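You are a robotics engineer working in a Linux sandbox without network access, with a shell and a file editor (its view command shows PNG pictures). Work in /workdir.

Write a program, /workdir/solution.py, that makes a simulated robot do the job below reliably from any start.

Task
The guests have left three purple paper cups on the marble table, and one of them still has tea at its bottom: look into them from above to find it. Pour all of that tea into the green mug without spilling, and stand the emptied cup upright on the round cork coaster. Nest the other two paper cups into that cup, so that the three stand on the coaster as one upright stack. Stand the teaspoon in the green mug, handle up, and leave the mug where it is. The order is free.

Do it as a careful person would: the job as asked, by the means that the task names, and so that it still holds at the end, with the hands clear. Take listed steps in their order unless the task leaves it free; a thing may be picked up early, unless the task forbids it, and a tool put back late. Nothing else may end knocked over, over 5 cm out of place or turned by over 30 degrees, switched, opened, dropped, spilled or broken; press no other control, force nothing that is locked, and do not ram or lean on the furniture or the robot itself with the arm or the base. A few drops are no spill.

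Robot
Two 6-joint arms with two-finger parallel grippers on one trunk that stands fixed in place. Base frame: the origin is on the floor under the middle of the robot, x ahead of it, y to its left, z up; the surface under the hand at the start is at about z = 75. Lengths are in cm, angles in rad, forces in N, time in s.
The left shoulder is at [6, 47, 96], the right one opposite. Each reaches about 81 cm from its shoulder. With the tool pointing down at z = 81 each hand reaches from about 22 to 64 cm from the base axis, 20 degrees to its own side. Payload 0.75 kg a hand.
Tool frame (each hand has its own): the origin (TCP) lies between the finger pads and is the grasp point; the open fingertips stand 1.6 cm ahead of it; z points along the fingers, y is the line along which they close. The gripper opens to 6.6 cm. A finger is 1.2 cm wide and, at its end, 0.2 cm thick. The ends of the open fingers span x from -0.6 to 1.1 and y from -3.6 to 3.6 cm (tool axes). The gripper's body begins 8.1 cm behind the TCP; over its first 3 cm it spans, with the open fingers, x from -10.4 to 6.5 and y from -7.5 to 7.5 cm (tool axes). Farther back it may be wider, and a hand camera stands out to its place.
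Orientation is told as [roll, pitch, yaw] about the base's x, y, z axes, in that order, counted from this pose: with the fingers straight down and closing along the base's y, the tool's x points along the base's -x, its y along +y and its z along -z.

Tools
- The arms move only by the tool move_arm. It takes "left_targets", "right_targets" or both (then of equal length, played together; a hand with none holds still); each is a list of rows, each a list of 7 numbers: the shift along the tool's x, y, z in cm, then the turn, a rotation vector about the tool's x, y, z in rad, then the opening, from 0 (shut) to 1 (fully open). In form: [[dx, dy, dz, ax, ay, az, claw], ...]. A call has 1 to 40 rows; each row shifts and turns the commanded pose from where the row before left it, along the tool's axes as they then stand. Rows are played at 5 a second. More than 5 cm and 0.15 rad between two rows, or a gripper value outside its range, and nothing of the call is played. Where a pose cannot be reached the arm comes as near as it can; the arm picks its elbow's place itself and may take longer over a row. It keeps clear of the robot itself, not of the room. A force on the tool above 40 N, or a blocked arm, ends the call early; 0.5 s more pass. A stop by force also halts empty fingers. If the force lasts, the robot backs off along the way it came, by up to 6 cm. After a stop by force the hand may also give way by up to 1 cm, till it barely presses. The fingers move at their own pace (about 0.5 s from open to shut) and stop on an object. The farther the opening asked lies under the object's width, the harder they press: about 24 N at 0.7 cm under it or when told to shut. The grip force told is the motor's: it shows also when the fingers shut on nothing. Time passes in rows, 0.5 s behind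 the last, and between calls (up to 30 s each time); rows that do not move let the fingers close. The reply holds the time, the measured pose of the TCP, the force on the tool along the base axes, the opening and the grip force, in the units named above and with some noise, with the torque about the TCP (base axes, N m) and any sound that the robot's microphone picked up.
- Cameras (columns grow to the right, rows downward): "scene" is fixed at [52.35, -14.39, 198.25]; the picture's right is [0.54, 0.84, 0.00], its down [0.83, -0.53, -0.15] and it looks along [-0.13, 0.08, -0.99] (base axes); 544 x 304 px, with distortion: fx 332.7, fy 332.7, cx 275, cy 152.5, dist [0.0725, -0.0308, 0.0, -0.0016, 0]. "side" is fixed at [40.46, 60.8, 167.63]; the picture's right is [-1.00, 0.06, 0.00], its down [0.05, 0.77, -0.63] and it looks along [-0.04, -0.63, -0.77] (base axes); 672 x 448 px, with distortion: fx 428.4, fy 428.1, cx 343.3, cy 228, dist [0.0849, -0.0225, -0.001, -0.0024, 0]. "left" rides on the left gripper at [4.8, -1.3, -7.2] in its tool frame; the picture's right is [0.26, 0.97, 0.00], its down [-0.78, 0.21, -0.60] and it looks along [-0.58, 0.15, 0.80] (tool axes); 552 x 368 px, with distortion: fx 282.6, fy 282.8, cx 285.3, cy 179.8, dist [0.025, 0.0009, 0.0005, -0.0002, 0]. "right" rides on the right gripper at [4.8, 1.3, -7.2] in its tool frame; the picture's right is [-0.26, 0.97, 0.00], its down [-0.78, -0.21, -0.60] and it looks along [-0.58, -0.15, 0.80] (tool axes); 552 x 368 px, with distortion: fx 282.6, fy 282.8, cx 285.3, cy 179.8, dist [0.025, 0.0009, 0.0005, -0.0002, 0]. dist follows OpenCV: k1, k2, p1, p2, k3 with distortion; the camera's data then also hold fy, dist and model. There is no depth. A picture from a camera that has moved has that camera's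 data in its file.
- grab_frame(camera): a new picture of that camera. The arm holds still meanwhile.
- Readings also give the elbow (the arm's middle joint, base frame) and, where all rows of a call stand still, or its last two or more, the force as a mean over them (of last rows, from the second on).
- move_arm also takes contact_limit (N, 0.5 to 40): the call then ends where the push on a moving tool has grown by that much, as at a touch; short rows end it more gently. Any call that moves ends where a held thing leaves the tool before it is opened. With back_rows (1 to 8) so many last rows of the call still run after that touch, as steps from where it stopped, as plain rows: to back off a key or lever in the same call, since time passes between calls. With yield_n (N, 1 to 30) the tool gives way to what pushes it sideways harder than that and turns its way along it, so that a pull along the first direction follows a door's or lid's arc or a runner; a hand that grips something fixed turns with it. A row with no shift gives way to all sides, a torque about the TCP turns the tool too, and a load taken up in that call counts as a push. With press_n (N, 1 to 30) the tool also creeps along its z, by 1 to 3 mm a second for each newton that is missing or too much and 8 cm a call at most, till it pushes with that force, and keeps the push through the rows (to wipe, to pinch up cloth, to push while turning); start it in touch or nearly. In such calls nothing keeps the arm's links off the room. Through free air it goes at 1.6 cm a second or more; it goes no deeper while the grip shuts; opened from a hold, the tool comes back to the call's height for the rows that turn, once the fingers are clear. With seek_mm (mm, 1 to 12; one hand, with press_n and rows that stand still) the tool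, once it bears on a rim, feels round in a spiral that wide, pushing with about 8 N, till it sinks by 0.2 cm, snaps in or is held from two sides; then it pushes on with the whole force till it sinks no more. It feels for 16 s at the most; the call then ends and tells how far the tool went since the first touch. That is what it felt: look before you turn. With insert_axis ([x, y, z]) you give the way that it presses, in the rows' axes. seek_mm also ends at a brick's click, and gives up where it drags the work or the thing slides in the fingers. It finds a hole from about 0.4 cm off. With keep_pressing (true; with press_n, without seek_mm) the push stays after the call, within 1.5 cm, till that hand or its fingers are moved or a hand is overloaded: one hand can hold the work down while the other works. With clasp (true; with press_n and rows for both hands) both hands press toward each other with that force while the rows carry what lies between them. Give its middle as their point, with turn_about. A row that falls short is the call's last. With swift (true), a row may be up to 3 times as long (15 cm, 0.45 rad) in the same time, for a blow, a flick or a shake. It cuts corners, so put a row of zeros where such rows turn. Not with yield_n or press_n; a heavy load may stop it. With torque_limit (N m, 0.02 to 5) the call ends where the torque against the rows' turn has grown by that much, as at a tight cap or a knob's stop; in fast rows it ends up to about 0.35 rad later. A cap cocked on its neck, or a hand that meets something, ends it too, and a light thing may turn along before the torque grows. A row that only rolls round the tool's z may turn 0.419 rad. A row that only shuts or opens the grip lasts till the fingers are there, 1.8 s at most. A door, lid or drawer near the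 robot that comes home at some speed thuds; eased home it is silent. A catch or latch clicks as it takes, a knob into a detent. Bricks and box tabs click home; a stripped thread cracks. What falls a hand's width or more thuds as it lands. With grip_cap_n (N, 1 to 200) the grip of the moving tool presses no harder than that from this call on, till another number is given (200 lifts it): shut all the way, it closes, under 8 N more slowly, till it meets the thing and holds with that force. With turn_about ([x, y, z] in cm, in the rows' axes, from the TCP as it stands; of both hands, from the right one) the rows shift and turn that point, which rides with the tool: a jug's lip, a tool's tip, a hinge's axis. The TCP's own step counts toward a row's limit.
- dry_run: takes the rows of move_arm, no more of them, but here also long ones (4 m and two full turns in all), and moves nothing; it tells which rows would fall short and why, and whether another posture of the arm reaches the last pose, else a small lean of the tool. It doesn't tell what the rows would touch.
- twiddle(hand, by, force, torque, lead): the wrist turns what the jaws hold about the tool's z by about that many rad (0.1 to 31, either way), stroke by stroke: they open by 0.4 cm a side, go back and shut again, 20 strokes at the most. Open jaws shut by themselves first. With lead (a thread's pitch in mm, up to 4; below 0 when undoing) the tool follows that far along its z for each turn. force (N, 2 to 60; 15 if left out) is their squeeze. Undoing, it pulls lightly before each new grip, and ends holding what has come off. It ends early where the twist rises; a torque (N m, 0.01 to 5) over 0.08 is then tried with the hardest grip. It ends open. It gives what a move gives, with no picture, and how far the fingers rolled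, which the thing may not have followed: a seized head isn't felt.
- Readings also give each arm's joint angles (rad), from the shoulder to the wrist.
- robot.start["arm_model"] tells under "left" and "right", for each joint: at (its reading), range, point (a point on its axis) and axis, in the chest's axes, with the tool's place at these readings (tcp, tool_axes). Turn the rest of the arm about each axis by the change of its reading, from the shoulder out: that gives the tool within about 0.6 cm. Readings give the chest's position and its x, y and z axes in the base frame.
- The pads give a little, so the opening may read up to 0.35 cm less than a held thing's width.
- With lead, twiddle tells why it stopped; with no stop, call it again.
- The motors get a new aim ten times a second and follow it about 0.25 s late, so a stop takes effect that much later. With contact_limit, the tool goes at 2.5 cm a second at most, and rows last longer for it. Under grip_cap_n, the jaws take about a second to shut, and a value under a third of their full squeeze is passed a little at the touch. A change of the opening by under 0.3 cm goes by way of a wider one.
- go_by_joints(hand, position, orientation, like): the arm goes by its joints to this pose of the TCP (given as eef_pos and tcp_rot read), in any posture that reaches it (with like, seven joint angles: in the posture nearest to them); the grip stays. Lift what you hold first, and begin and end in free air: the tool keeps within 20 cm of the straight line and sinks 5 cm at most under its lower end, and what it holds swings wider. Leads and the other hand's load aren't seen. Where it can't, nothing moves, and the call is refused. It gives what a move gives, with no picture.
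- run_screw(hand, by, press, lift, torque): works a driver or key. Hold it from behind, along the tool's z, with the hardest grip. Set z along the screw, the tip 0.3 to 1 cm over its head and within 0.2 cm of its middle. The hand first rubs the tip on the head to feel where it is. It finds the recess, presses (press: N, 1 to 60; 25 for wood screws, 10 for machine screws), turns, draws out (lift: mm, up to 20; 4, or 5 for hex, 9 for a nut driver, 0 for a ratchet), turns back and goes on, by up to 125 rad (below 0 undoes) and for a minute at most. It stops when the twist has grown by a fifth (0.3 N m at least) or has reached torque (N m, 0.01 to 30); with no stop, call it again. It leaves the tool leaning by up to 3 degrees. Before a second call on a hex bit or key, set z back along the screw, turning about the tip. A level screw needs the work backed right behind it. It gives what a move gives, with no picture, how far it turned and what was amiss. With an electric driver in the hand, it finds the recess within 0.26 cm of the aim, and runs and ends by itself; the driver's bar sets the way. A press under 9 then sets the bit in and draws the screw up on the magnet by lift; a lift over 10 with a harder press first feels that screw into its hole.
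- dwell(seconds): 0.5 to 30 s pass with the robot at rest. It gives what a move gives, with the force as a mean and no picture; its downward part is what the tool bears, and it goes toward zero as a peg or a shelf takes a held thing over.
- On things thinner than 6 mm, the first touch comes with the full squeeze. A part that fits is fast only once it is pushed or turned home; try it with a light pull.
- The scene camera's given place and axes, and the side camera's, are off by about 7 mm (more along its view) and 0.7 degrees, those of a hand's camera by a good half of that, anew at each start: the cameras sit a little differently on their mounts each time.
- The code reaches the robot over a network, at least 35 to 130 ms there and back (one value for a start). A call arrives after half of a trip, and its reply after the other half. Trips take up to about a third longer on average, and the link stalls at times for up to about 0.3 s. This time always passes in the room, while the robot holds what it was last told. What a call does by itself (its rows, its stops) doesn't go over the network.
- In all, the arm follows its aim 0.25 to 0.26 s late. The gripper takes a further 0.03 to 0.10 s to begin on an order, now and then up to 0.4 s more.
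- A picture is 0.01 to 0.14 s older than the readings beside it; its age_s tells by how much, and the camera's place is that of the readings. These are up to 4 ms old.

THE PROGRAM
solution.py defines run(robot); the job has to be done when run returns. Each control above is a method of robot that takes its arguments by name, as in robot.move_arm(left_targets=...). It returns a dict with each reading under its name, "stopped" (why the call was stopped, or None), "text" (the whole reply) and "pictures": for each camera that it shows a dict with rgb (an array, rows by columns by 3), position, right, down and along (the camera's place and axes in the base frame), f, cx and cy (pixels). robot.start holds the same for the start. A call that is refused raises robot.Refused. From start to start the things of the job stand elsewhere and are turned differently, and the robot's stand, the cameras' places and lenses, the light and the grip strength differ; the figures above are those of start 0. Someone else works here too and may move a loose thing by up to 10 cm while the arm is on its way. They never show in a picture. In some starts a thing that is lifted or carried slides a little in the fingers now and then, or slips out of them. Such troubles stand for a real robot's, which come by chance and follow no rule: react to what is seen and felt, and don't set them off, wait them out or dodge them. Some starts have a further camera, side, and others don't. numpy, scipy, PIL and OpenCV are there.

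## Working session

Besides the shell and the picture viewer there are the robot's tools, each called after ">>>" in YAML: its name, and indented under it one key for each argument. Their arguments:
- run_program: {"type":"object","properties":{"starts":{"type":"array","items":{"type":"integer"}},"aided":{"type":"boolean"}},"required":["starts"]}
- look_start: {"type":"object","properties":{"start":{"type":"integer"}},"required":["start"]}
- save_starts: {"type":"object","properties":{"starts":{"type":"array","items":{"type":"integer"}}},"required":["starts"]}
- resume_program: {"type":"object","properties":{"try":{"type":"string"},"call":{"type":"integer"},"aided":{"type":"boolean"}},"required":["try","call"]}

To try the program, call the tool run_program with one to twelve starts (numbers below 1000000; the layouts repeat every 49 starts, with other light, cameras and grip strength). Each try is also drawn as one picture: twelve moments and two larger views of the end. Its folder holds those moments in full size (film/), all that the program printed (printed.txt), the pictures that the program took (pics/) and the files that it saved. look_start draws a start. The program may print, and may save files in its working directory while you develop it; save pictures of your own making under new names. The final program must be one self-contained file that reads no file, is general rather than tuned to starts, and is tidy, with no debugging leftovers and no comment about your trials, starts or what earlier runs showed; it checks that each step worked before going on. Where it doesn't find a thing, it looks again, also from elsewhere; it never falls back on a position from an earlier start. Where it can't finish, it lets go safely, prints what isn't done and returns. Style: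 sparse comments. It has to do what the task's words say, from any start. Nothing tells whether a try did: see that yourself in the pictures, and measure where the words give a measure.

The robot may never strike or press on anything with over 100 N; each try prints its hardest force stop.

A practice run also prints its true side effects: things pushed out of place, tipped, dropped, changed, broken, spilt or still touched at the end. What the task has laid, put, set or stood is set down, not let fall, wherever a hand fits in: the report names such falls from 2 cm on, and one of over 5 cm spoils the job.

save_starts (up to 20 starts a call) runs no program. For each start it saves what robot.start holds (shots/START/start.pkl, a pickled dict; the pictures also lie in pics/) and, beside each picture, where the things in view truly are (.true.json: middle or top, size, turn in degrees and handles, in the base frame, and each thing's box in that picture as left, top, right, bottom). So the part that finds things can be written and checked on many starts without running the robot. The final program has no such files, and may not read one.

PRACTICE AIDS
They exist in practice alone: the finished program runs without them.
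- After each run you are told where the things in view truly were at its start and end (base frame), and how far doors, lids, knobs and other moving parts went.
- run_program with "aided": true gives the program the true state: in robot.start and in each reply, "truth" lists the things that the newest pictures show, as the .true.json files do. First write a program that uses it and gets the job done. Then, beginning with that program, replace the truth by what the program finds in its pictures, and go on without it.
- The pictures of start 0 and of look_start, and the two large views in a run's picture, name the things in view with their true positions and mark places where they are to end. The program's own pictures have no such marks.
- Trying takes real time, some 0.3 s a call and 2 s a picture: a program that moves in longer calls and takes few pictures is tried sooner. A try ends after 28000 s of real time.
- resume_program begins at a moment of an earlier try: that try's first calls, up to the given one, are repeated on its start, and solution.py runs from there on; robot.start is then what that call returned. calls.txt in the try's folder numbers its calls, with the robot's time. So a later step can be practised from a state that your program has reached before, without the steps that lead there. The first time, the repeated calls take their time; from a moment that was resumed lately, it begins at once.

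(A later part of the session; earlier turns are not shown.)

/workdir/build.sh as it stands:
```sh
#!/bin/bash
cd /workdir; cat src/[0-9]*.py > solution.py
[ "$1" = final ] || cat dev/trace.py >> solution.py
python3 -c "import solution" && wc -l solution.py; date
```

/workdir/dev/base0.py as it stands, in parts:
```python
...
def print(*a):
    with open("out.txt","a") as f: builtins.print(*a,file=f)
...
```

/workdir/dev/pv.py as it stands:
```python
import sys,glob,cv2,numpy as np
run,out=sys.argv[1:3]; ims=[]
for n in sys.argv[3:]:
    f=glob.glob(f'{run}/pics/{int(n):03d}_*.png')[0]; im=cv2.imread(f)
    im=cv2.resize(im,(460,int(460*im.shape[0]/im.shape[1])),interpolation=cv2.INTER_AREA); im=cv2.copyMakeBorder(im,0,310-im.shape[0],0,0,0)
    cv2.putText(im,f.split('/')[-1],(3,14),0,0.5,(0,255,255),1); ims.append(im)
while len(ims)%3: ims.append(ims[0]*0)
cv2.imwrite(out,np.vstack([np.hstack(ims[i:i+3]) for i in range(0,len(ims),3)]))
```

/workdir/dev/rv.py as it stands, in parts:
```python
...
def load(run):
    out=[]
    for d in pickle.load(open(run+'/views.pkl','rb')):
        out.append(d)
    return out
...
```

>>> run_program:
  starts: [2021,3040,3043,3046,3049,3053,3055,3059,3062,3065,3068,3071]

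```text
start 2021: the program ran to its end; ended at 377 s after 213 calls; force stops 0; side effects: none; picture: runs/057_start2021/film.png
truly, at the start (base frame, cm): used paper cup middle [42.0, 22.8, 82.7], turned -87.0 degrees; mug middle [50.1, 8.8, 79.7], turned 61.0 degrees; coaster top [43.1, 43.3, 75.6], turned -128.0 degrees; used paper cup middle [63.5, 38.8, 82.7], turned 28.0 degrees; used paper cup middle [48.0, 61.0, 82.7], turned -30.0 degrees; cup far top [63.5, 38.8, 75.9], turned 28.0 degrees; teaspoon middle [47.5, -43.8, 75.7], turned -4.0 degrees; mug green top [49.2, 7.2, 75.7], turned 61.0 degrees; coaster middle [43.1, 43.3, 75.3], turned -128.0 degrees
truly, at the end (base frame, cm): used paper cup middle [43.1, 43.0, 83.3], turned -60.0 degrees; mug middle [50.1, 8.8, 79.7], turned 61.0 degrees; coaster top [43.1, 43.3, 75.6], turned -128.0 degrees; used paper cup middle [43.1, 43.0, 84.7], turned -60.0 degrees; cup near top [43.1, 43.0, 76.5], turned -60.0 degrees; used paper cup middle [43.1, 43.0, 86.3], turned 26.0 degrees; cup right top [43.1, 43.0, 77.8], turned -60.0 degrees; teaspoon middle [49.6, 9.2, 82.0], turned -107.0 degrees; mug green top [49.2, 7.2, 75.7], turned 61.0 degrees; coaster middle [43.1, 43.3, 75.3], turned -128.0 degrees
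All done.

start 3040: the program ran to its end; ended at 372 s after 196 calls; force stops 0; side effects: none; picture: runs/057_start3040/film.png
truly, at the start (base frame, cm): used paper cup middle [31.3, 15.8, 82.7], turned -20.0 degrees; mug middle [36.0, 1.5, 79.7], turned -47.0 degrees; coaster top [34.1, 30.7, 75.6], turned 99.0 degrees; used paper cup middle [55.1, 31.1, 82.7], turned -1.0 degrees; used paper cup middle [42.2, 45.7, 82.7], turned 126.0 degrees; cup far top [55.1, 31.1, 75.9], turned -1.0 degrees; teaspoon middle [29.8, -45.3, 75.7], turned -100.0 degrees; mug green top [34.8, 2.8, 75.7], turned -47.0 degrees; coaster middle [34.1, 30.7, 75.3], turned 99.0 degrees
truly, at the end (base frame, cm): used paper cup middle [34.4, 31.3, 83.3], turned 10.0 degrees; mug middle [36.0, 1.5, 79.7], turned -47.0 degrees; coaster top [34.1, 30.7, 75.6], turned 99.0 degrees; used paper cup middle [34.4, 31.3, 85.2], turned 110.0 degrees; cup near top [34.4, 31.3, 76.5], turned 10.0 degrees; used paper cup middle [34.4, 31.3, 86.5], turned -16.0 degrees; cup right top [34.4, 31.3, 78.3], turned 110.0 degrees; teaspoon middle [35.2, 0.8, 81.8], turned 107.0 degrees; mug green top [34.8, 2.8, 75.7], turned -47.0 degrees; coaster middle [34.1, 30.7, 75.3], turned 99.0 degrees
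All done.

start 3043: the program ran to its end; ended at 408 s after 204 calls; force stops 0; side effects: none; picture: runs/057_start3043/film.png
truly, at the start (base frame, cm): used paper cup middle [36.1, 7.9, 82.7], turned 20.0 degrees; mug middle [25.3, -11.6, 79.7], turned -85.0 degrees; coaster top [28.4, 25.0, 75.6], turned 25.0 degrees; used paper cup middle [61.7, 21.6, 82.7], turned 37.0 degrees; used paper cup middle [41.3, 40.2, 82.7], turned 104.0 degrees; cup far top [61.7, 21.6, 75.9], turned 37.0 degrees; teaspoon middle [44.8, -47.5, 75.7], turned -75.0 degrees; mug green top [25.1, -9.8, 75.7], turned -85.0 degrees; coaster middle [28.4, 25.0, 75.3], turned 25.0 degrees
truly, at the end (base frame, cm): used paper cup middle [28.8, 25.2, 83.3], turned 30.0 degrees; mug middle [25.3, -11.6, 79.7], turned -85.0 degrees; coaster top [28.4, 25.0, 75.6], turned 25.0 degrees; used paper cup middle [28.8, 25.2, 85.2], turned 73.0 degrees; cup near top [28.8, 25.2, 76.5], turned 30.0 degrees; used paper cup middle [28.8, 25.2, 87.0], turned -10.0 degrees; cup right top [28.7, 25.2, 78.3], turned 73.0 degrees; teaspoon middle [26.4, -10.9, 81.6], turned 134.0 degrees; mug green top [25.1, -9.8, 75.7], turned -85.0 degrees
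All done.

start 3046: the program ran to its end; ended at 363 s after 210 calls; force stops 0; side effects: none; picture: runs/057_start3046/film.png
truly, at the start (base frame, cm): used paper cup middle [42.3, 22.5, 82.7], turned -69.0 degrees; mug middle [49.6, -4.1, 79.7], turned -81.0 degrees; coaster top [51.6, 39.3, 75.6], turned -97.0 degrees; used paper cup middle [66.3, 28.1, 82.7], turned 149.0 degrees; used paper cup middle [54.7, 52.8, 82.7], turned 125.0 degrees; cup far top [66.3, 28.1, 75.9], turned 149.0 degrees; teaspoon middle [55.1, -42.2, 75.7], turned -52.0 degrees; mug green top [49.3, -2.3, 75.7], turned -81.0 degrees
truly, at the end (base frame, cm): used paper cup middle [51.4, 39.3, 83.3], turned -52.0 degrees; mug middle [49.6, -4.1, 79.7], turned -81.0 degrees; coaster top [51.6, 39.3, 75.6], turned -97.0 degrees; used paper cup middle [51.4, 39.3, 84.7], turned 111.0 degrees; cup near top [51.4, 39.3, 76.5], turned -52.0 degrees; used paper cup middle [51.4, 39.3, 86.3], turned 169.0 degrees; cup right top [51.4, 39.3, 77.8], turned 111.0 degrees; teaspoon middle [49.1, 0.2, 82.3], turned -78.0 degrees; mug green top [49.3, -2.3, 75.7], turned -81.0 degrees
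All done.

start 3049: the program ran to its end; ended at 367 s after 197 calls; force stops 0; side effects: none; picture: runs/057_start3049/film.png
truly, at the start (base frame, cm): used paper cup middle [29.9, 14.0, 82.7], turned 148.0 degrees; mug middle [45.2, -3.4, 79.7], turned -128.0 degrees; coaster top [34.8, 31.7, 75.6], turned 104.0 degrees; used paper cup middle [51.8, 26.8, 82.7], turned 46.0 degrees; used paper cup middle [43.6, 46.6, 82.7], turned 118.0 degrees; cup far top [51.8, 26.8, 75.9], turned 46.0 degrees; teaspoon middle [28.0, -39.1, 75.7], turned -71.0 degrees; mug green top [46.3, -2.0, 75.7], turned -128.0 degrees; coaster middle [34.8, 31.7, 75.3], turned 104.0 degrees
truly, at the end (base frame, cm): used paper cup middle [34.7, 32.0, 83.3], turned -165.0 degrees; mug middle [45.2, -3.4, 79.7], turned -128.0 degrees; coaster top [34.9, 31.7, 75.6], turned 104.0 degrees; used paper cup middle [34.7, 32.0, 84.8], turned 104.0 degrees; cup near top [34.7, 32.0, 76.5], turned -165.0 degrees; used paper cup middle [34.7, 32.0, 86.4], turned 46.0 degrees; cup right top [34.7, 32.0, 77.9], turned 104.0 degrees; teaspoon middle [46.5, 0.1, 82.0], turned -95.0 degrees; mug green top [46.3, -2.0, 75.7], turned -128.0 degrees; coaster middle [34.9, 31.7, 75.3], turned 104.0 degrees
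All done.

start 3053: the program ran to its end; ended at 484 s after 289 calls; force stops 0; side effects: spilled 6 ml or g; something was spilt; picture: runs/057_start3053/film.png
truly, at the start (base frame, cm): used paper cup middle [40.4, 13.9, 82.7], turned -146.0 degrees; mug middle [31.8, -9.5, 79.7], turned 58.0 degrees; coaster top [40.8, 38.4, 75.6], turned -86.0 degrees; used paper cup middle [61.8, 28.6, 82.7], turned -22.0 degrees; used paper cup middle [42.7, 54.0, 82.7], turned -122.0 degrees; cup far top [61.8, 28.6, 75.9], turned -22.0 degrees; teaspoon middle [39.6, -31.6, 75.7], turned -69.0 degrees; mug green top [30.9, -11.0, 75.7], turned 58.0 degrees; coaster middle [40.8, 38.4, 75.3], turned -86.0 degrees
truly, at the end (base frame, cm): used paper cup middle [40.6, 38.0, 83.3], turned -116.0 degrees; mug middle [31.8, -9.5, 79.7], turned 58.0 degrees; coaster top [40.8, 38.4, 75.6], turned -86.0 degrees; used paper cup middle [40.6, 38.0, 84.7], turned -152.0 degrees; cup near top [40.6, 38.0, 76.5], turned -116.0 degrees; used paper cup middle [40.6, 38.0, 86.0], turned -8.0 degrees; cup right top [40.6, 38.0, 77.8], turned -152.0 degrees; teaspoon middle [29.8, -9.9, 81.8], turned -49.0 degrees; mug green top [30.9, -11.0, 75.7], turned 58.0 degrees; coaster middle [40.8, 38.4, 75.3], turned -86.0 degrees
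Setback: the cup does not stay where it is seen
All done.

start 3055: the program ran to its end; ended at 390 s after 207 calls; force stops 0; side effects: none; picture: runs/057_start3055/film.png
truly, at the start (base frame, cm): used paper cup middle [37.9, 20.6, 82.7], turned 35.0 degrees; mug middle [39.2, -5.0, 79.7], turned 27.0 degrees; coaster top [33.7, 37.2, 75.6], turned 158.0 degrees; used paper cup middle [60.2, 34.2, 82.7], turned 22.0 degrees; used paper cup middle [45.2, 56.2, 82.7], turned -179.0 degrees; cup far top [60.2, 34.2, 75.9], turned 22.0 degrees; teaspoon middle [41.4, -40.4, 75.7], turned 176.0 degrees; mug green top [37.6, -5.8, 75.7], turned 27.0 degrees; coaster middle [33.7, 37.2, 75.3], turned 158.0 degrees
truly, at the end (base frame, cm): used paper cup middle [33.5, 36.8, 83.3], turned 114.0 degrees; mug middle [39.2, -5.0, 79.7], turned 27.0 degrees; coaster top [33.7, 37.2, 75.6], turned 158.0 degrees; used paper cup middle [33.5, 36.8, 84.9], turned 153.0 degrees; cup near top [33.5, 36.8, 76.5], turned 114.0 degrees; used paper cup middle [33.5, 36.8, 86.7], turned 38.0 degrees; cup right top [33.5, 36.8, 78.1], turned 153.0 degrees; teaspoon middle [35.9, -4.1, 82.2], turned -46.0 degrees; mug green top [37.6, -5.8, 75.7], turned 27.0 degrees; coaster middle [33.7, 37.2, 75.3], turned 158.0 degrees
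All done.

start 3059: the program ran to its end; ended at 486 s after 274 calls; force stops 0; side effects: none; picture: runs/057_start3059/film.png
truly, at the start (base frame, cm): used paper cup middle [30.7, 1.0, 82.7], turned -61.0 degrees; mug middle [34.9, -24.8, 79.7], turned 133.0 degrees; coaster top [34.0, 20.9, 75.6], turned -159.0 degrees; used paper cup middle [48.9, 14.8, 82.7], turned 15.0 degrees; used paper cup middle [35.6, 39.8, 82.7], turned -35.0 degrees; cup far top [48.9, 14.8, 75.9], turned 15.0 degrees; teaspoon middle [30.5, -41.7, 75.7], turned -90.0 degrees; mug green top [36.1, -26.1, 75.7], turned 133.0 degrees; coaster middle [34.0, 20.9, 75.3], turned -159.0 degrees
truly, at the end (base frame, cm): used paper cup middle [34.1, 20.9, 83.3], turned -44.0 degrees; mug middle [34.9, -24.8, 79.7], turned 133.0 degrees; coaster top [34.0, 20.9, 75.6], turned -159.0 degrees; used paper cup middle [34.1, 20.9, 84.7], turned -7.0 degrees; cup near top [34.1, 20.9, 76.5], turned -44.0 degrees; used paper cup middle [34.1, 20.9, 86.0], turned -79.0 degrees; cup far top [34.1, 20.9, 77.8], turned -7.0 degrees; teaspoon middle [35.0, -23.8, 82.3], turned -60.0 degrees; mug green top [36.1, -26.1, 75.7], turned 133.0 degrees
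All done.

start 3062: the program ran to its end; ended at 375 s after 200 calls; force stops 0; side effects: none; picture: runs/057_start3062/film.png
truly, at the start (base frame, cm): used paper cup middle [37.0, 15.3, 82.7], turned -90.0 degrees; mug middle [33.8, 2.7, 79.7], turned 31.0 degrees; coaster top [33.9, 32.1, 75.6], turned 28.0 degrees; used paper cup middle [58.5, 31.6, 82.7], turned -103.0 degrees; used paper cup middle [43.9, 48.6, 82.7], turned 155.0 degrees; cup far top [58.5, 31.6, 75.9], turned -103.0 degrees; teaspoon middle [34.1, -31.5, 75.7], turned -48.0 degrees; mug green top [32.3, 1.8, 75.7], turned 31.0 degrees; coaster middle [33.9, 32.1, 75.3], turned 28.0 degrees
truly, at the end (base frame, cm): used paper cup middle [33.8, 32.1, 83.3], turned -61.0 degrees; mug middle [33.8, 2.7, 79.7], turned 31.0 degrees; coaster top [33.9, 32.1, 75.6], turned 28.0 degrees; used paper cup middle [33.8, 32.1, 85.1], turned 126.0 degrees; cup near top [33.8, 32.1, 76.5], turned -61.0 degrees; used paper cup middle [33.8, 32.1, 86.9], turned -119.0 degrees; cup right top [33.8, 32.1, 78.3], turned 126.0 degrees; teaspoon middle [32.0, 3.8, 82.0], turned -72.0 degrees; mug green top [32.3, 1.8, 75.7], turned 31.0 degrees; coaster middle [33.9, 32.1, 75.3], turned 28.0 degrees
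All done.

start 3065: the program ran to its end; ended at 492 s after 261 calls; force stops 0; side effects: none; picture: runs/057_start3065/film.png
truly, at the start (base frame, cm): used paper cup middle [31.0, 9.5, 82.7], turned 68.0 degrees; mug middle [45.6, -4.4, 79.7], turned -42.0 degrees; coaster top [28.3, 25.6, 75.6], turned -64.0 degrees; used paper cup middle [52.0, 11.4, 82.7], turned 104.0 degrees; cup near top [31.0, 9.5, 75.9], turned 68.0 degrees; used paper cup middle [42.9, 36.9, 82.7], turned -57.0 degrees; cup far top [52.0, 11.4, 75.9], turned 104.0 degrees; teaspoon middle [39.0, -41.1, 75.7], turned 25.0 degrees; mug green top [44.3, -3.2, 75.7], turned -42.0 degrees; coaster middle [28.3, 25.6, 75.3], turned -64.0 degrees
truly, at the end (base frame, cm): used paper cup middle [29.5, 25.8, 83.3], turned 75.0 degrees; mug middle [45.6, -4.4, 79.7], turned -42.0 degrees; coaster top [28.3, 25.6, 75.6], turned -64.0 degrees; used paper cup middle [29.5, 25.8, 85.0], turned -74.0 degrees; cup near top [29.5, 25.8, 76.5], turned 75.0 degrees; used paper cup middle [29.5, 25.8, 86.3], turned 89.0 degrees; cup right top [29.5, 25.8, 78.2], turned -74.0 degrees; teaspoon middle [46.3, -3.2, 82.0], turned -176.0 degrees; mug green top [44.3, -3.2, 75.7], turned -42.0 degrees
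Setback: the right arm stopped early: stopped in row 11 (right hand): the held thing left the tool; the commanded pose is now the measured one
All done.

start 3068: the program ran to its end; ended at 384 s after 219 calls; force stops 0; side effects: none; picture: runs/057_start3068/film.png
truly, at the start (base frame, cm): used paper cup middle [37.5, 7.3, 82.7], turned -89.0 degrees; mug middle [53.7, -8.8, 79.7], turned -16.0 degrees; coaster top [37.1, 24.2, 75.6], turned 157.0 degrees; used paper cup middle [58.2, 27.7, 82.7], turned 48.0 degrees; used paper cup middle [42.4, 46.4, 82.7], turned 60.0 degrees; cup far top [58.2, 27.7, 75.9], turned 48.0 degrees; teaspoon middle [50.8, -34.6, 75.7], turned 82.0 degrees; mug green top [52.0, -8.3, 75.7], turned -16.0 degrees; coaster middle [37.1, 24.2, 75.3], turned 157.0 degrees
truly, at the end (base frame, cm): used paper cup middle [37.0, 24.2, 83.3], turned -75.0 degrees; mug middle [53.7, -8.8, 79.7], turned -16.0 degrees; coaster top [37.1, 24.2, 75.6], turned 157.0 degrees; used paper cup middle [37.0, 24.2, 84.7], turned 33.0 degrees; cup near top [37.0, 24.2, 76.5], turned -75.0 degrees; used paper cup middle [37.0, 24.2, 86.0], turned 15.0 degrees; cup far top [37.0, 24.2, 77.8], turned 33.0 degrees; teaspoon middle [52.5, -8.1, 82.7], turned -15.0 degrees; mug green top [52.0, -8.3, 75.7], turned -16.0 degrees
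All done.

start 3071: the program ran to its end; ended at 380 s after 225 calls; force stops 0; side effects: none; picture: runs/057_start3071/film.png
truly, at the start (base frame, cm): used paper cup middle [40.6, 3.6, 82.7], turned -173.0 degrees; mug middle [49.6, -10.8, 79.7], turned -53.0 degrees; coaster top [45.8, 26.2, 75.6], turned 91.0 degrees; used paper cup middle [61.2, 17.9, 82.7], turned 117.0 degrees; used paper cup middle [43.5, 42.3, 82.7], turned 157.0 degrees; cup far top [61.2, 17.9, 75.9], turned 117.0 degrees; teaspoon middle [37.5, -43.3, 75.7], turned -153.0 degrees; mug green top [48.5, -9.4, 75.7], turned -53.0 degrees; coaster middle [45.8, 26.2, 75.3], turned 91.0 degrees
truly, at the end (base frame, cm): used paper cup middle [45.8, 26.1, 83.3], turned -126.0 degrees; mug middle [49.6, -10.8, 79.7], turned -53.0 degrees; coaster top [45.8, 26.2, 75.6], turned 91.0 degrees; used paper cup middle [45.8, 26.1, 84.7], turned 126.0 degrees; cup near top [45.8, 26.1, 76.5], turned -126.0 degrees; used paper cup middle [45.8, 26.1, 86.4], turned 118.0 degrees; cup right top [45.8, 26.2, 77.8], turned 126.0 degrees; teaspoon middle [47.8, -7.2, 82.2], turned -70.0 degrees; mug green top [48.5, -9.4, 75.7], turned -53.0 degrees
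All done.
```

```bash
cd /workdir; ls runs/057_start3053/pics/*.png | sed 's/.*\///;s/.png//' | tr '\n' ' '
```

```text
000_left 000_right 000_scene 000_side 004_scene 005_side 007_right 011_right 015_left 019_left 022_left 024_left 027_left 029_left 033_right 036_right 038_right 041_right 043_right 047_left 051_left 055_left 061_left 063_left 068_left 069_scene 072_left 073_left 074_scene 075_side 076_right 077_scene 078_side 079_left 080_right 082_left 083_left 084_scene 085_side 086_right 088_left 091_left 092_left 094_scene 095_side 096_right 099_left 102_left 104_left 107_left 109_left 113_scene 114_side 115_left 116_right 118_left 119_left 123_left 128_left 130_scene 131_side 132_left 134_right 138_left 143_left 145_left 148_left 149_scene 150_side 152_left 153_left 156_left 157_left 158_scene 170_left 175_left 177_left 182_left 183_scene 184_side 185_left 186_right 188_left 189_left 190_scene 191_scene 193_left 194_left 201_left 202_left 211_left 216_left 217_scene 218_side 219_right 221_right 225_left 226_scene 227_side 229_left 232_left 233_scene 234_side 235_right 237_right 241_left 244_left 245_scene 246_side 247_right 250_scene 253_left 254_scene 255_side 257_left 260_left 261_scene 263_left 264_left 266_left 270_left 271_scene 273_scene 276_scene 277_side 279_right 281_right 282_scene 285_right 288_right 303_scene 305_right 306_scene 315_right 319_scene 320_side 321_left 
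```

View /workdir/runs/057_start3053/film.png

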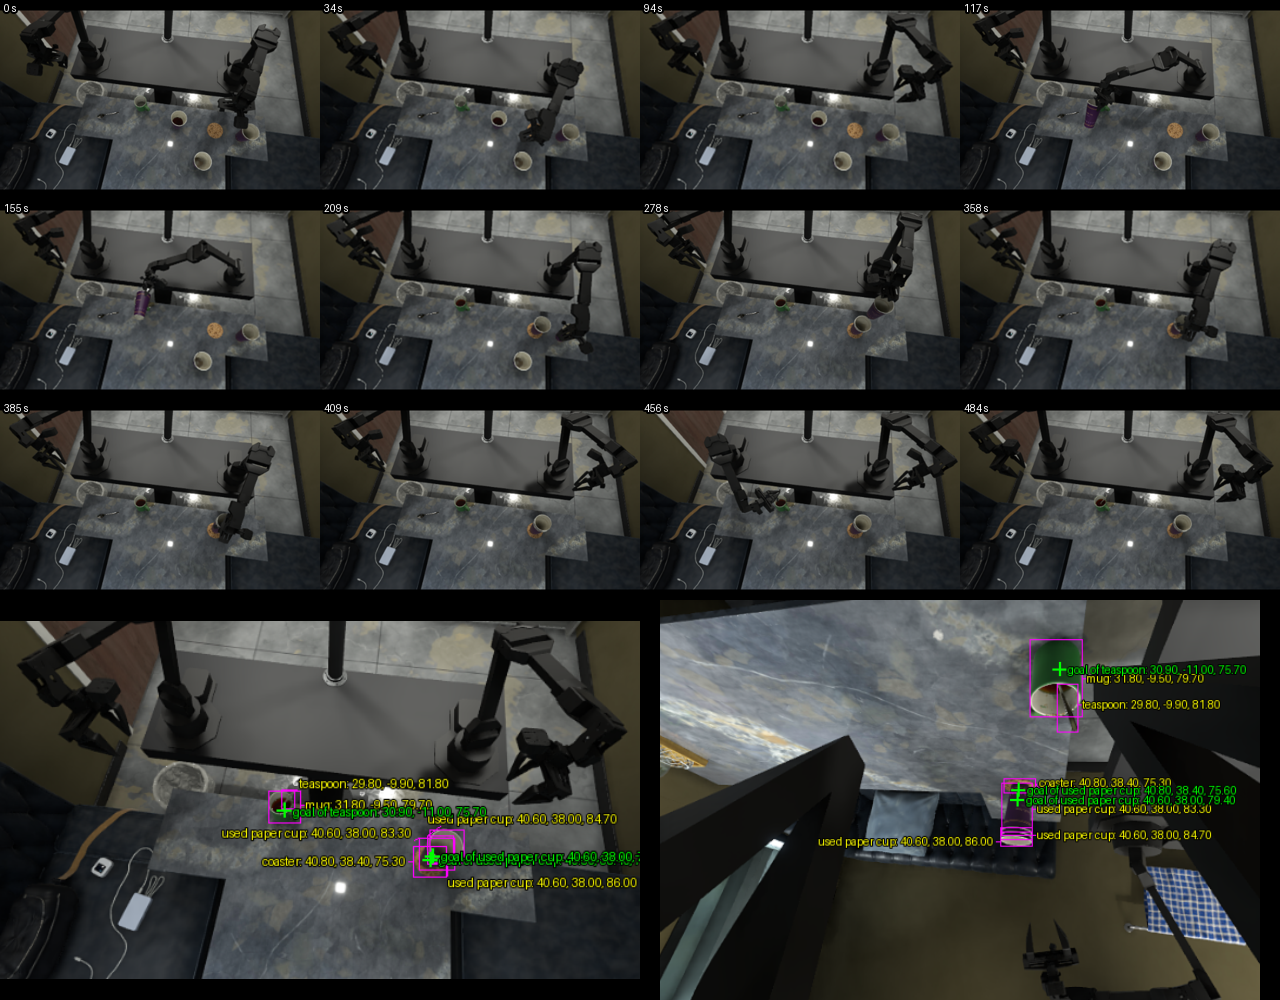

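```bash
cd /workdir && python3 dev/pv.py runs/057_start3053 v/x3053.png 73 75 83 92 95 96 102 104 107 109 138 305
```

```text
(no output)
```

View /workdir/v/x3053.png

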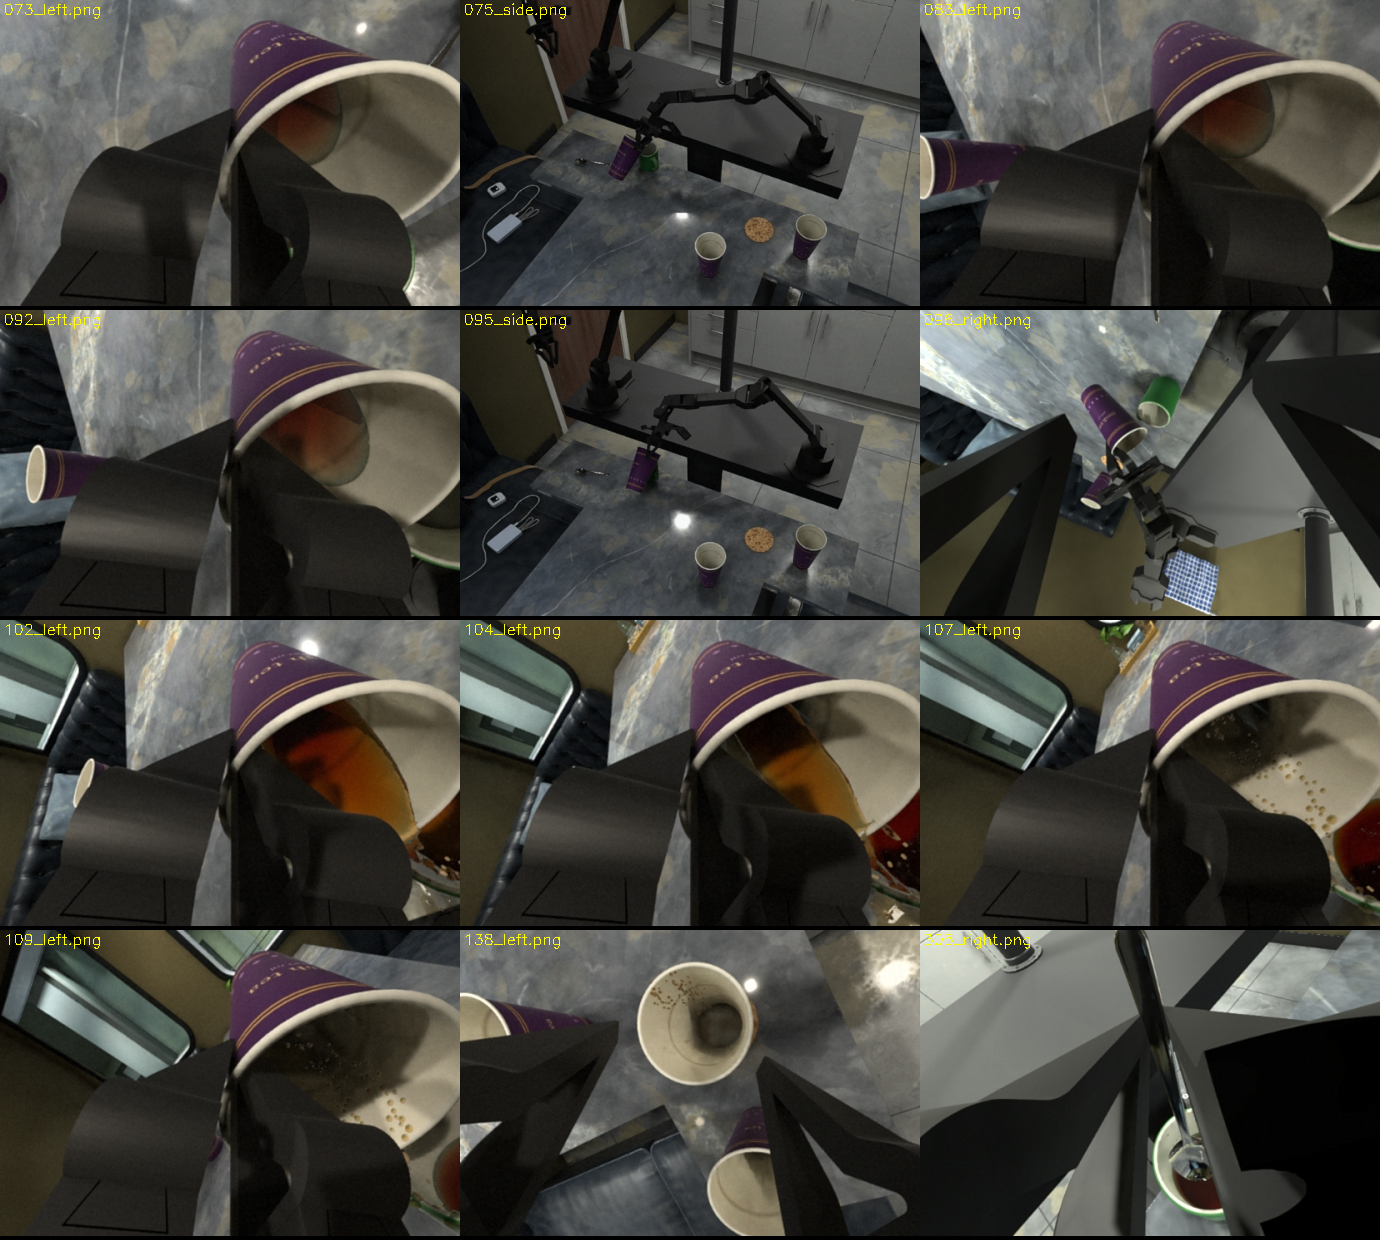

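```bash
cd /workdir && ./build.sh && echo "_NOSIDE=lambda st:False" >> solution.py
```

```text
1872 solution.py
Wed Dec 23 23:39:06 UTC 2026
```

>>> run_program:
  starts: [3053,3065]
  aided: true

```text
start 3053: the program ran to its end; ended at 403 s after 232 calls; force stops 0; side effects: none; picture: runs/058_start3053/film.png
truly, at the start (base frame, cm): used paper cup middle [40.4, 13.9, 82.7], turned -146.0 degrees; mug middle [31.8, -9.5, 79.7], turned 58.0 degrees; coaster top [40.8, 38.4, 75.6], turned -86.0 degrees; used paper cup middle [61.8, 28.6, 82.7], turned -22.0 degrees; used paper cup middle [42.7, 54.0, 82.7], turned -122.0 degrees; cup far top [61.8, 28.6, 75.9], turned -22.0 degrees; teaspoon middle [39.6, -31.6, 75.7], turned -69.0 degrees; mug green top [30.9, -11.0, 75.7], turned 58.0 degrees; coaster middle [40.8, 38.4, 75.3], turned -86.0 degrees
truly, at the end (base frame, cm): used paper cup middle [40.7, 38.4, 83.3], turned -115.0 degrees; mug middle [31.8, -9.5, 79.7], turned 58.0 degrees; coaster top [40.8, 38.4, 75.6], turned -86.0 degrees; used paper cup middle [40.7, 38.4, 84.7], turned -151.0 degrees; cup near top [40.7, 38.4, 76.5], turned -115.0 degrees; used paper cup middle [40.7, 38.4, 86.0], turned -7.0 degrees; cup right top [40.7, 38.4, 77.8], turned -151.0 degrees; teaspoon middle [29.7, -10.0, 81.7], turned -48.0 degrees; mug green top [30.9, -11.0, 75.7], turned 58.0 degrees; coaster middle [40.8, 38.4, 75.3], turned -86.0 degrees
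All done.

start 3065: the program ran to its end; ended at 504 s after 267 calls; force stops 0; side effects: none; picture: runs/058_start3065/film.png
truly, at the start (base frame, cm): used paper cup middle [31.0, 9.5, 82.7], turned 68.0 degrees; mug middle [45.6, -4.4, 79.7], turned -42.0 degrees; coaster top [28.3, 25.6, 75.6], turned -64.0 degrees; used paper cup middle [52.0, 11.4, 82.7], turned 104.0 degrees; cup near top [31.0, 9.5, 75.9], turned 68.0 degrees; used paper cup middle [42.9, 36.9, 82.7], turned -57.0 degrees; cup far top [52.0, 11.4, 75.9], turned 104.0 degrees; teaspoon middle [39.0, -41.1, 75.7], turned 25.0 degrees; mug green top [44.3, -3.2, 75.7], turned -42.0 degrees; coaster middle [28.3, 25.6, 75.3], turned -64.0 degrees
truly, at the end (base frame, cm): used paper cup middle [28.6, 25.6, 83.3], turned 93.0 degrees; mug middle [45.6, -4.4, 79.7], turned -42.0 degrees; coaster top [28.3, 25.6, 75.6], turned -64.0 degrees; used paper cup middle [28.6, 25.6, 84.7], turned -69.0 degrees; cup near top [28.6, 25.6, 76.5], turned 93.0 degrees; used paper cup middle [28.6, 25.6, 86.3], turned 90.0 degrees; cup right top [28.6, 25.6, 77.8], turned -69.0 degrees; teaspoon middle [46.7, -3.1, 82.2], turned -179.0 degrees; mug green top [44.3, -3.2, 75.7], turned -42.0 degrees
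Setback: the right arm stopped early: stopped in row 10 (right hand): the held thing left the tool; the commanded pose is now the measured one
All done.
```

```bash
cd /workdir && grep -v "settle" runs/058_start3053/out.txt | cut -c1-170 | head -150
```

```text
  0     0  cameras ['scene', 'right', 'left', 'side']
  0     0  > work_through  
  0     0   > take_stock
  2     8   > find_lost
 13    28   > calibrate
 13    28    > calibrate left
 23    45    cal left [-0.7 0.1 -0.4 1.7 -0.5 3.7 -0.0 -0.0 0.0 0.3] [0.4 0.3 0.3 0.1 0.1 0.3 0.4 0.3 0.2 0.3] [0.39 -0.20 -0.69] [0.11 0.12 0.09] 17
 24    49   > calibrate
 24    49    > calibrate right
 26    52     sight right cup False [41.0 13.8 75.0] err [0.55 -0.06]  
 26    52     sight right cup False [62.3 28.3 75.0] err [0.46 -0.27]  
 28    56     sight right mug True [30.7 -11.6 75.0] err [-0.10 -0.47] sur 3.0 seen 1.00 sup 1.00 
 28    56     sight right cup False [40.6 13.4 75.0] err [0.18 -0.49]  
 28    56     sight right coaster False [41.2 37.9 75.0] err [0.39 -0.48]  
 30    59     sight right mug True [30.3 -11.8 75.0] err [-0.51 -0.69] sur 3.9 seen 0.81 sup 1.00 
 32    64     sight right cup False [40.4 13.2 75.0] err [-0.02 -0.72]  
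 32    64     sight right coaster False [41.1 37.7 75.0] err [0.32 -0.72]  
 32    64     sight right cup False [43.3 53.3 75.0] err [0.59 -0.73]  
 34    67     sight right cup False [40.4 13.2 75.0] err [-0.02 -0.72]  
 34    67     sight right cup False [62.0 27.7 75.0] err [0.24 -0.94]  
 34    67    cal right [0.6 1.8 -0.2 2.6 1.1 -2.8 -0.0 -0.1 0.3 0.4] [0.4 0.5 0.6 0.4 0.6 0.4 0.4 0.4 0.4 0.4] [0.17 -0.47 0.12] [0.24 0.22 0.21] 4
 35    72   > find_tea
 37    76    sight left cup True [62.1 27.7 75.0] err [0.35 -0.94] sur 0.9 seen 1.00 sup 1.00 
 38    79    inspect cup tea False spoon False foot [62.2 27.7 75.0] 
 40    83    sight left cup True [40.4 13.2 75.0] err [-0.00 -0.68] sur 1.0 seen 1.00 sup 1.00 
 41    87    inspect cup tea True spoon False foot [40.4 13.2 75.0] 
 43    90    sight left cup True [43.3 53.3 75.0] err [0.60 -0.68] sur 1.3 seen 1.00 sup 0.97 
 44    94    inspect cup tea False spoon False foot [43.3 53.3 75.0] 
 44    94   > pour
 44    94    > pick cup 
 44    94     plan ('left', 'lean -0.00')
 47   101     sight left cup True [40.4 13.2 75.0] err [-0.03 -0.69] sur 1.1 seen 0.79 sup 1.00 
 49   103     sight left cup True [40.4 13.2 75.0] err [-0.04 -0.70] sur 0.8 seen 0.62 sup 1.00 
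 53   110     in hand: pinch [-4.27 -0.25 13.85] turned [-0.1 -0.2 0.0] tilt 0.1 true 0 err [-0.13 -0.73 -0.01] open 0.14 32.7
 53   110    > bring 
 54   110     sight scene cup True [62.1 27.7 75.0] err [0.28 -0.90] sur 0.5 seen 1.00 sup 1.00 
 54   110     sight scene cup True [43.3 53.3 75.0] err [0.57 -0.66] sur 0.3 seen 1.00 sup 1.00 
 54   110     sight scene mug True [30.4 -11.7 75.0] err [-0.39 -0.66] sur 1.2 seen 1.00 sup 0.86 
 54   110     sight scene coaster True [41.1 37.8 75.0] err [0.29 -0.64] sur 0.9 seen 1.00 sup 1.00 
 56   117     in hand: pinch [-4.29 -0.25 13.88] turned [-0.1 -0.5 1.6] tilt 49.9 true 50 err [-0.51 -0.71 -0.03] open 0.14 32.4
 57   117     sight left mug None [30.4 -11.7 75.0] err [-0.38 -0.64]  
 58   117     sight scene mug None [30.4 -11.7 75.0] err [-0.38 -0.64]  
 59   117     sight side mug False [30.4 -11.7 75.0] err [-0.38 -0.64]  
 60   117     sight right mug True [29.1 -8.9 75.0] err [-1.67 2.15] sur 9.2 seen 0.94 sup 1.00 
 61   117     sight scene cup True [62.1 27.6 75.0] err [0.25 -0.96] sur 0.4 seen 1.00 sup 1.00 
 61   117     sight scene cup True [43.3 53.3 75.0] err [0.57 -0.70] sur 0.3 seen 1.00 sup 1.00 
 61   117     sight scene mug None [29.1 -8.9 75.0] err [-1.66 2.17]  
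 62   117     sight side mug False [29.1 -8.9 75.0] err [-1.66 2.17]  
 63   117     sight left mug None [29.1 -8.9 75.0] err [-1.66 2.17]  
 64   117     sight right mug True [28.9 -9.2 75.0] err [-1.86 1.87] sur 2.3 seen 0.99 sup 1.00 
 64   117     sight scene coaster True [41.1 37.7 75.0]  sur 0.9 seen 1.00 sup 1.00 
 66   121     in hand: pinch [-4.23 -0.25 13.87] turned [-0.3 -0.2 -0.1] tilt 49.7 true 50 err [-0.56 -0.70 -0.06] open 0.14 33.0
 67   121     sight left mug None [29.0 -9.2 75.0] err [-1.84 1.90]  
 68   121     sight scene mug None [29.0 -9.2 75.0] err [-1.84 1.90]  
 69   121     sight side mug False [29.0 -9.2 75.0] err [-1.84 1.90]  
 70   121     sight right mug True [28.8 -9.5 75.0] err [-2.02 1.60] sur 2.4 seen 1.00 sup 1.00 
 72   124    in hand: pinch [-4.22 -0.25 13.90] turned [-0.1 -0.1 -0.3] tilt 49.8 true 50 err [-0.59 -0.73 0.00] open 0.14 32.7
 75   128    in hand: pinch [-4.20 -0.25 13.93] turned [0.0 -0.2 0.4] tilt 57.9 true 58 err [-0.55 -0.70 -0.03] open 0.14 33.4
 76   128    sight left mug None [28.8 -9.5 75.0] err [-2.02 1.60]  
 77   128    sight scene mug None [28.8 -9.5 75.0] err [-2.02 1.60]  
 78   128    sight side mug None [28.8 -9.5 75.0] err [-2.02 1.60]  
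 79   128    sight right mug True [28.7 -9.7 75.0] err [-2.07 1.37] sur 1.3 seen 0.91 sup 0.91 
 82   135    in hand: pinch [-4.22 -0.25 13.88] turned [-0.2 0.0 -0.1] tilt 66.2 true 67 err [-0.59 -0.73 -0.02] open 0.14 32.8
 84   139    in hand: pinch [-4.22 -0.25 13.86] turned [-0.4 0.1 -0.4] tilt 72.6 true 73 err [-0.56 -0.71 -0.07] open 0.14 33.0
 86   144    in hand: pinch [-4.26 -0.25 13.97] turned [0.3 -0.0 -0.5] tilt 80.1 true 81 err [-0.43 -0.76 -0.05] open 0.11 32.7
 88   148    in hand: pinch [-4.23 -0.25 13.96] turned [-0.0 0.1 0.2] tilt 88.2 true 89 err [-0.46 -0.72 -0.07] open 0.07 32.6
 90   152    in hand: pinch [-4.26 -0.25 13.95] turned [-0.1 0.3 0.4] tilt 101.3 true 102 err [-0.36 -0.67 -0.04] open 0.07 33.3
 92   161   > stand_on_coaster
 92   161    > bring 
 93   161     sight scene cup True [62.0 27.5 75.0] err [0.20 -1.09] sur 0.3 seen 1.00 sup 1.00 
 93   161     sight scene cup True [43.3 53.2 75.0] err [0.58 -0.79] sur 0.2 seen 1.00 sup 1.00 
 93   161     sight scene mug None [28.8 -9.7 75.0] err [-2.06 1.35]  
 94   161     sight side mug None [28.8 -9.7 75.0] err [-2.06 1.35]  
 95   161     sight left mug None [28.8 -9.7 75.0] err [-2.06 1.35]  
 96   161     sight right mug True [28.6 -10.0 75.0] err [-2.19 1.12] sur 2.1 seen 1.00 sup 0.99 
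 96   161     sight scene coaster True [41.0 37.6 75.0]  sur 0.8 seen 1.00 sup 1.00 
 98   169     in hand: pinch [-4.25 -0.25 13.90] turned [0.2 -0.0 -1.2] tilt 1.4 true 2 err [0.30 -0.89 -0.01] open 0.07 33.4
 99   169     sight left coaster True [41.1 37.6 75.0] err [0.25 -0.79] sur 0.4 seen 0.41 sup 1.00 
 99   169    > set_down 
102   172     in hand: pinch [-4.26 -0.25 13.90] turned [0.1 0.1 -0.5] tilt 0.3 true 0 err [0.30 -0.87 0.03] open 0.07 32.6
103   174     > release 
106   180     sight left cup True [41.1 37.7 75.6] err [0.32 -0.87] sur 0.5 seen 0.79 sup 1.00 ([75.6, 91.1], 0)
108   183    sight scene mug True [30.2 -11.8 75.0] err [-0.56 -0.68] sur 7.4 seen 1.00 sup 0.85 
108   183   > check_pour
110   188    sight right mug True [30.0 -10.2 75.0] err [-0.85 0.91] sur 6.9 seen 1.00 sup 1.00 
111   193    inspect mug tea True spoon False foot [29.9 -10.2 75.0] ('true', '[39.6 -31.6 75.7]', -69.0, 0, [75.0, 76.4])
113   198    sight left cup True [41.1 37.8 75.6] err [0.33 -0.80] sur 0.6 seen 1.00 sup 1.00 ([75.6, 91.1], 0)
114   203    inspect cup tea False spoon False foot [41.1 37.8 75.6] 
114   203   > nest_one
114   203    > pick cup 
114   203     plan ('left', 'lean -0.00')
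117   211     sight left cup True [43.3 53.3 75.0] err [0.56 -0.74] sur 0.6 seen 0.80 sup 1.00 
119   214     sight left cup True [43.3 53.3 75.0] err [0.56 -0.73] sur 0.6 seen 0.74 sup 1.00 
122   219     in hand: pinch [-4.31 -0.25 14.90] turned [-0.4 -0.4 0.0] tilt 0.9 true 1 err [0.48 -0.64 -0.01] open 0.07 32.7
122   219    > bring 
123   219     sight scene cup True [62.0 27.6 75.0] err [0.21 -1.02] sur 0.3 seen 1.00 sup 1.00 
123   219     sight scene mug True [30.3 -11.7 75.0] err [-0.46 -0.60] sur 6.8 seen 1.00 sup 0.89 
123   219     sight scene cup True [41.1 37.8 75.6] err [0.34 -0.77] sur 0.3 seen 1.00 sup 1.00 ([75.6, 91.1], 0)
125   225     in hand: pinch [-4.32 -0.25 14.97] turned [-0.4 -0.2 -0.4] tilt 0.8 true 0 err [0.38 -0.64 -0.05] open 0.07 33.3
126   225     sight left cup True [41.1 37.8 75.6] err [0.35 -0.76] sur 0.5 seen 0.43 sup 0.98 ([75.6, 91.1], 0)
130   230    in hand: pinch [-4.28 -0.25 14.98] turned [-0.2 -0.1 -0.1] tilt 0.2 true 0 err [0.34 -0.68 -0.08] open 0.07 33.2
131   230    sight left cup None [41.1 37.8 75.6] err [0.35 -0.76]  ([75.6, 91.1], 0)
132   230    sight scene cup True [41.2 37.8 75.6] err [0.35 -0.76] sur 0.4 seen 0.43 sup 0.88 ([75.6, 91.1], 0)
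139   243    > release 
140   246     ** MOVED used paper cup [40.8 38.4 86.2] -> [(array([40.8, 38.4, 84.6]), 0)] tcp ['[41 33 93]', '[30 -44 119]']
141   248   > find_lost
143   253    sight left cup True [41.1 37.7 76.7] err [0.31 -0.72] sur 0.1 seen 1.00 sup 0.98 ([76.9, 92.4], 0)
144   261    inspect cup tea False spoon False foot [41.1 37.7 76.7] 
144   261   > nest_one
144   261    > pick cup 
144   261     plan ('left', 'lean -0.00')
146   265     sight left cup True [62.0 27.6 75.0] err [0.22 -1.01] sur 1.2 seen 0.79 sup 0.99 
148   267     sight left cup True [62.0 27.6 75.0] err [0.22 -1.01] sur 0.8 seen 0.74 sup 0.93 
152   273     in hand: pinch [-4.38 -0.25 15.00] turned [0.6 -0.5 -1.3] tilt 0.6 true 0 err [0.33 -1.04 -0.06] open 0.07 32.5
152   273    > bring 
153   273     sight scene mug True [30.4 -11.7 75.0] err [-0.42 -0.58] sur 1.2 seen 1.00 sup 0.90 
153   273     sight scene cup None [41.1 37.7 76.7] err [0.32 -0.70]  ([76.9, 92.4], 0)
154   273     sight side cup False [41.1 37.7 76.7] err [0.32 -0.70]  ([76.9, 92.4], 0)
155   273     sight left cup None [41.1 37.7 76.7] err [0.32 -0.70]  ([76.9, 92.4], 0)
156   273     sight right cup True [37.1 41.0 76.8] err [-3.68 2.56] sur 6.9 seen 1.00 sup 0.97 ([76.9, 92.4], 0)
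156   273     sight scene coaster None [41.1 37.7 75.0] err [0.25 -0.72]  
156   273     sight side coaster False [41.1 37.7 75.0] err [0.25 -0.72]  
156   273     sight left coaster None [41.1 37.7 75.0] err [0.25 -0.72]  
156   273     sight right coaster True [41.1 38.0 75.0] err [0.34 -0.43] sur 4.8 seen 0.77 sup 0.99 
158   279     in hand: pinch [-4.34 -0.25 15.02] turned [-0.0 -0.4 -0.7] tilt 2.0 true 2 err [0.56 -0.42 -0.11] open 0.07 32.5
159   279     sight left cup True [40.8 38.2 76.8] err [-0.02 -0.20] sur 4.1 seen 0.49 sup 0.87 ([76.9, 92.4], 0)
160   279     sight scene mug True [30.9 -11.5 75.0] err [0.05 -0.37] sur 1.1 seen 1.00 sup 0.88 
160   279     sight scene cup True [41.0 38.1 76.6] err [0.23 -0.31] sur 2.7 seen 0.76 sup 1.00 ([76.9, 92.4], 0)
162   282     in hand: pinch [-4.35 -0.25 15.00] turned [-0.1 -0.1 -1.0] tilt 1.5 true 1 err [0.62 -0.50 -0.05] open 0.07 32.8
163   282     sight left cup True [41.1 38.1 76.6] err [0.26 -0.34] sur 0.9 seen 0.40 sup 0.87 ([76.9, 92.4], 0)
166   285    in hand: pinch [-4.37 -0.25 15.04] turned [-0.1 -0.0 -0.1] tilt 0.8 true 1 err [0.61 -0.40 -0.04] open 0.07 32.8
167   285    sight left cup True [41.1 38.0 76.7] err [0.28 -0.36] sur 1.1 seen 0.40 sup 0.89 ([76.9, 92.4], 0)
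171   294    > release 
172   297     ** MOVED used paper cup [40.7 38.4 87.4] -> [(array([40.7, 38.4, 86. ]), 0)] tcp ['[37 38 95]', '[30 -45 119]']
173   300   > find_lost
175   302    sight left cup True [41.1 37.9 78.1] err [0.43 -0.47] sur 0.3 seen 1.00 sup 0.99 ([78.3, 93.8], 0)
176   304    inspect cup tea False spoon False foot [41.1 37.9 78.1] 
176   304  > work_through 
176   304   > stand_in_mug
176   304    > find
179   309     spoons z194 [('[39.4 -32.4]', -67, 0.51), ('[62.2 45.8]', -179, 0.33)] ('true', '[39.6 -31.6 75.7]', -69.0, 0, [75.0, 76.4])
180   309     spoons z199 [('[39.6 -32.4]', -70, 0.32), ('[64.2 -53.4]', -68, 0.31)] ('true', '[39.6 -31.6 75.7]', -69.0, 0, [75.0, 76.4])
180   309     > find_near 
182   317      spoons z97 [('[38.7 -31.5]', -68, 0.62), ('[59.4 -38.0]', -175, 0.26)] ('true', '[39.6 -31.6 75.7]', -69.0, 0, [75.0, 76.4])
182   317      handle ('[38.7 -31.5]', -68) -> ('[38.4 -31.2]', -69) 11.17 ('true', '[39.6 -31.6 75.7]', -69.0, 0, [75.0, 76.4])
184   321      spoons z97 [('[38.5 -30.8]', -66, 0.55), ('[51.7 -29.0]', -6, 0.17)] ('true', '[39.6 -31.6 75.7]', -69.0, 0, [75.0, 76.4])
184   321      handle ('[38.5 -30.8]', -66) -> ('[38.6 -31.4]', -69) 9.56 ('true', '[39.6 -31.6 75.7]', -69.0, 0, [75.0, 76.4])
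184   321    > pick  
185   321     sight scene mug True [30.9 -11.5 75.0] err [0.05 -0.37] sur 1.2 seen 1.00 sup 0.85 
185   321     sight scene cup True [41.1 37.9 78.2] err [0.40 -0.46] sur 0.8 seen 1.00 sup 0.88 ([78.3, 93.8], 0)
```

```bash
cd /workdir && python3 - <<'EOF'
import sys; sys.path.insert(0,'dev')
from rv import *
for d in load('runs/058_start3053'):
    if d['n']<36: print(d['n'],d['camera'],d['why'][-2:],[(k,f[:2].round(1).tolist()) for k,f,b in d['things']])
EOF
python3 dev/rv.py runs/058_start3053 v/x.png 3 6 9 26 28 30 32 34 60; grep -h " cal " runs/044*/out.txt runs/05*/out.txt | awk '{print $4,$NF}' | sort | uniq -c | tr '\n' ';'
```

```text
3 scene ['find_lost', 'find_lost'] []
4 side ['find_lost', 'find_lost'] [('cup', [62.5, 28.6]), ('cup', [41.1, 13.7]), ('cup', [43.2, 53.9]), ('coaster', [41.4, 38.2])]
6 right ['find_lost', 'look_at'] [('cup', [61.9, 28.2]), ('cup', [40.5, 13.4]), ('cup', [42.7, 53.5]), ('coaster', [40.8, 37.9])]
9 right ['find_lost', 'look_at'] [('cup', [62.3, 28.5]), ('cup', [41.0, 13.8]), ('cup', [43.2, 53.8]), ('coaster', [41.3, 38.3])]
12 left ['find_lost', 'look_at'] [('cup', [62.3, 28.5]), ('cup', [41.0, 13.8]), ('cup', [43.2, 53.8]), ('coaster', [41.3, 38.3])]
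15 left ['calibrate', 'look_at'] [('cup', [62.1, 28.3]), ('cup', [40.7, 13.5]), ('cup', [42.9, 53.6]), ('coaster', [41.0, 37.9]), ('mug', [30.2, -10.5])]
17 left ['calibrate', 'look_at'] [('cup', [62.2, 28.3]), ('cup', [40.9, 13.6]), ('cup', [43.1, 53.6]), ('coaster', [41.2, 38.0]), ('mug', [31.4, -11.2])]
19 left ['calibrate', 'look_at'] [('cup', [62.5, 28.6]), ('cup', [41.1, 13.9]), ('cup', [43.3, 53.9]), ('coaster', [41.5, 38.4]), ('mug', [31.6, -10.9])]
21 left ['calibrate', 'look_at'] [('cup', [62.3, 28.6]), ('cup', [41.0, 13.9]), ('cup', [43.2, 53.9]), ('coaster', [41.3, 38.4]), ('mug', [31.5, -11.0])]
23 left ['calibrate', 'look_at'] [('cup', [62.3, 28.6]), ('cup', [40.9, 13.8]), ('cup', [43.2, 53.9]), ('coaster', [41.3, 38.4]), ('mug', [31.4, -11.1])]
26 right ['calibrate', 'look_at'] [('cup', [62.4, 28.6]), ('cup', [41.0, 13.8]), ('cup', [43.2, 53.9]), ('coaster', [41.3, 38.4]), ('mug', [31.4, -11.1])]
28 right ['calibrate', 'look_at'] [('cup', [62.3, 28.3]), ('cup', [40.8, 13.7]), ('cup', [43.2, 53.7]), ('coaster', [41.2, 38.2]), ('mug', [31.1, -11.2])]
30 right ['calibrate', 'look_at'] [('cup', [62.2, 28.0]), ('cup', [40.6, 13.4]), ('cup', [43.3, 53.5]), ('coaster', [41.2, 37.9]), ('mug', [30.7, -11.6])]
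32 right ['calibrate', 'look_at'] [('cup', [62.0, 27.7]), ('cup', [40.4, 13.2]), ('cup', [43.3, 53.3]), ('coaster', [41.1, 37.7]), ('mug', [30.3, -11.8])]
34 right ['calibrate', 'look_at'] [('cup', [62.0, 27.7]), ('cup', [40.4, 13.2]), ('cup', [43.3, 53.3]), ('coaster', [41.1, 37.7]), ('mug', [30.3, -11.8])]
      1 left 11;      2 left 13;      3 left 14;      7 left 15;      9 left 16;      5 left 17;      1 left 18;      2 left 19;      1 left 20;      2 right 14;      8 right 15;      4 right 16;      4 right 17;      3 right 18;      6 right 19;      1 right 20;      1 right 23;      1 right 24;      1 right 4;
```

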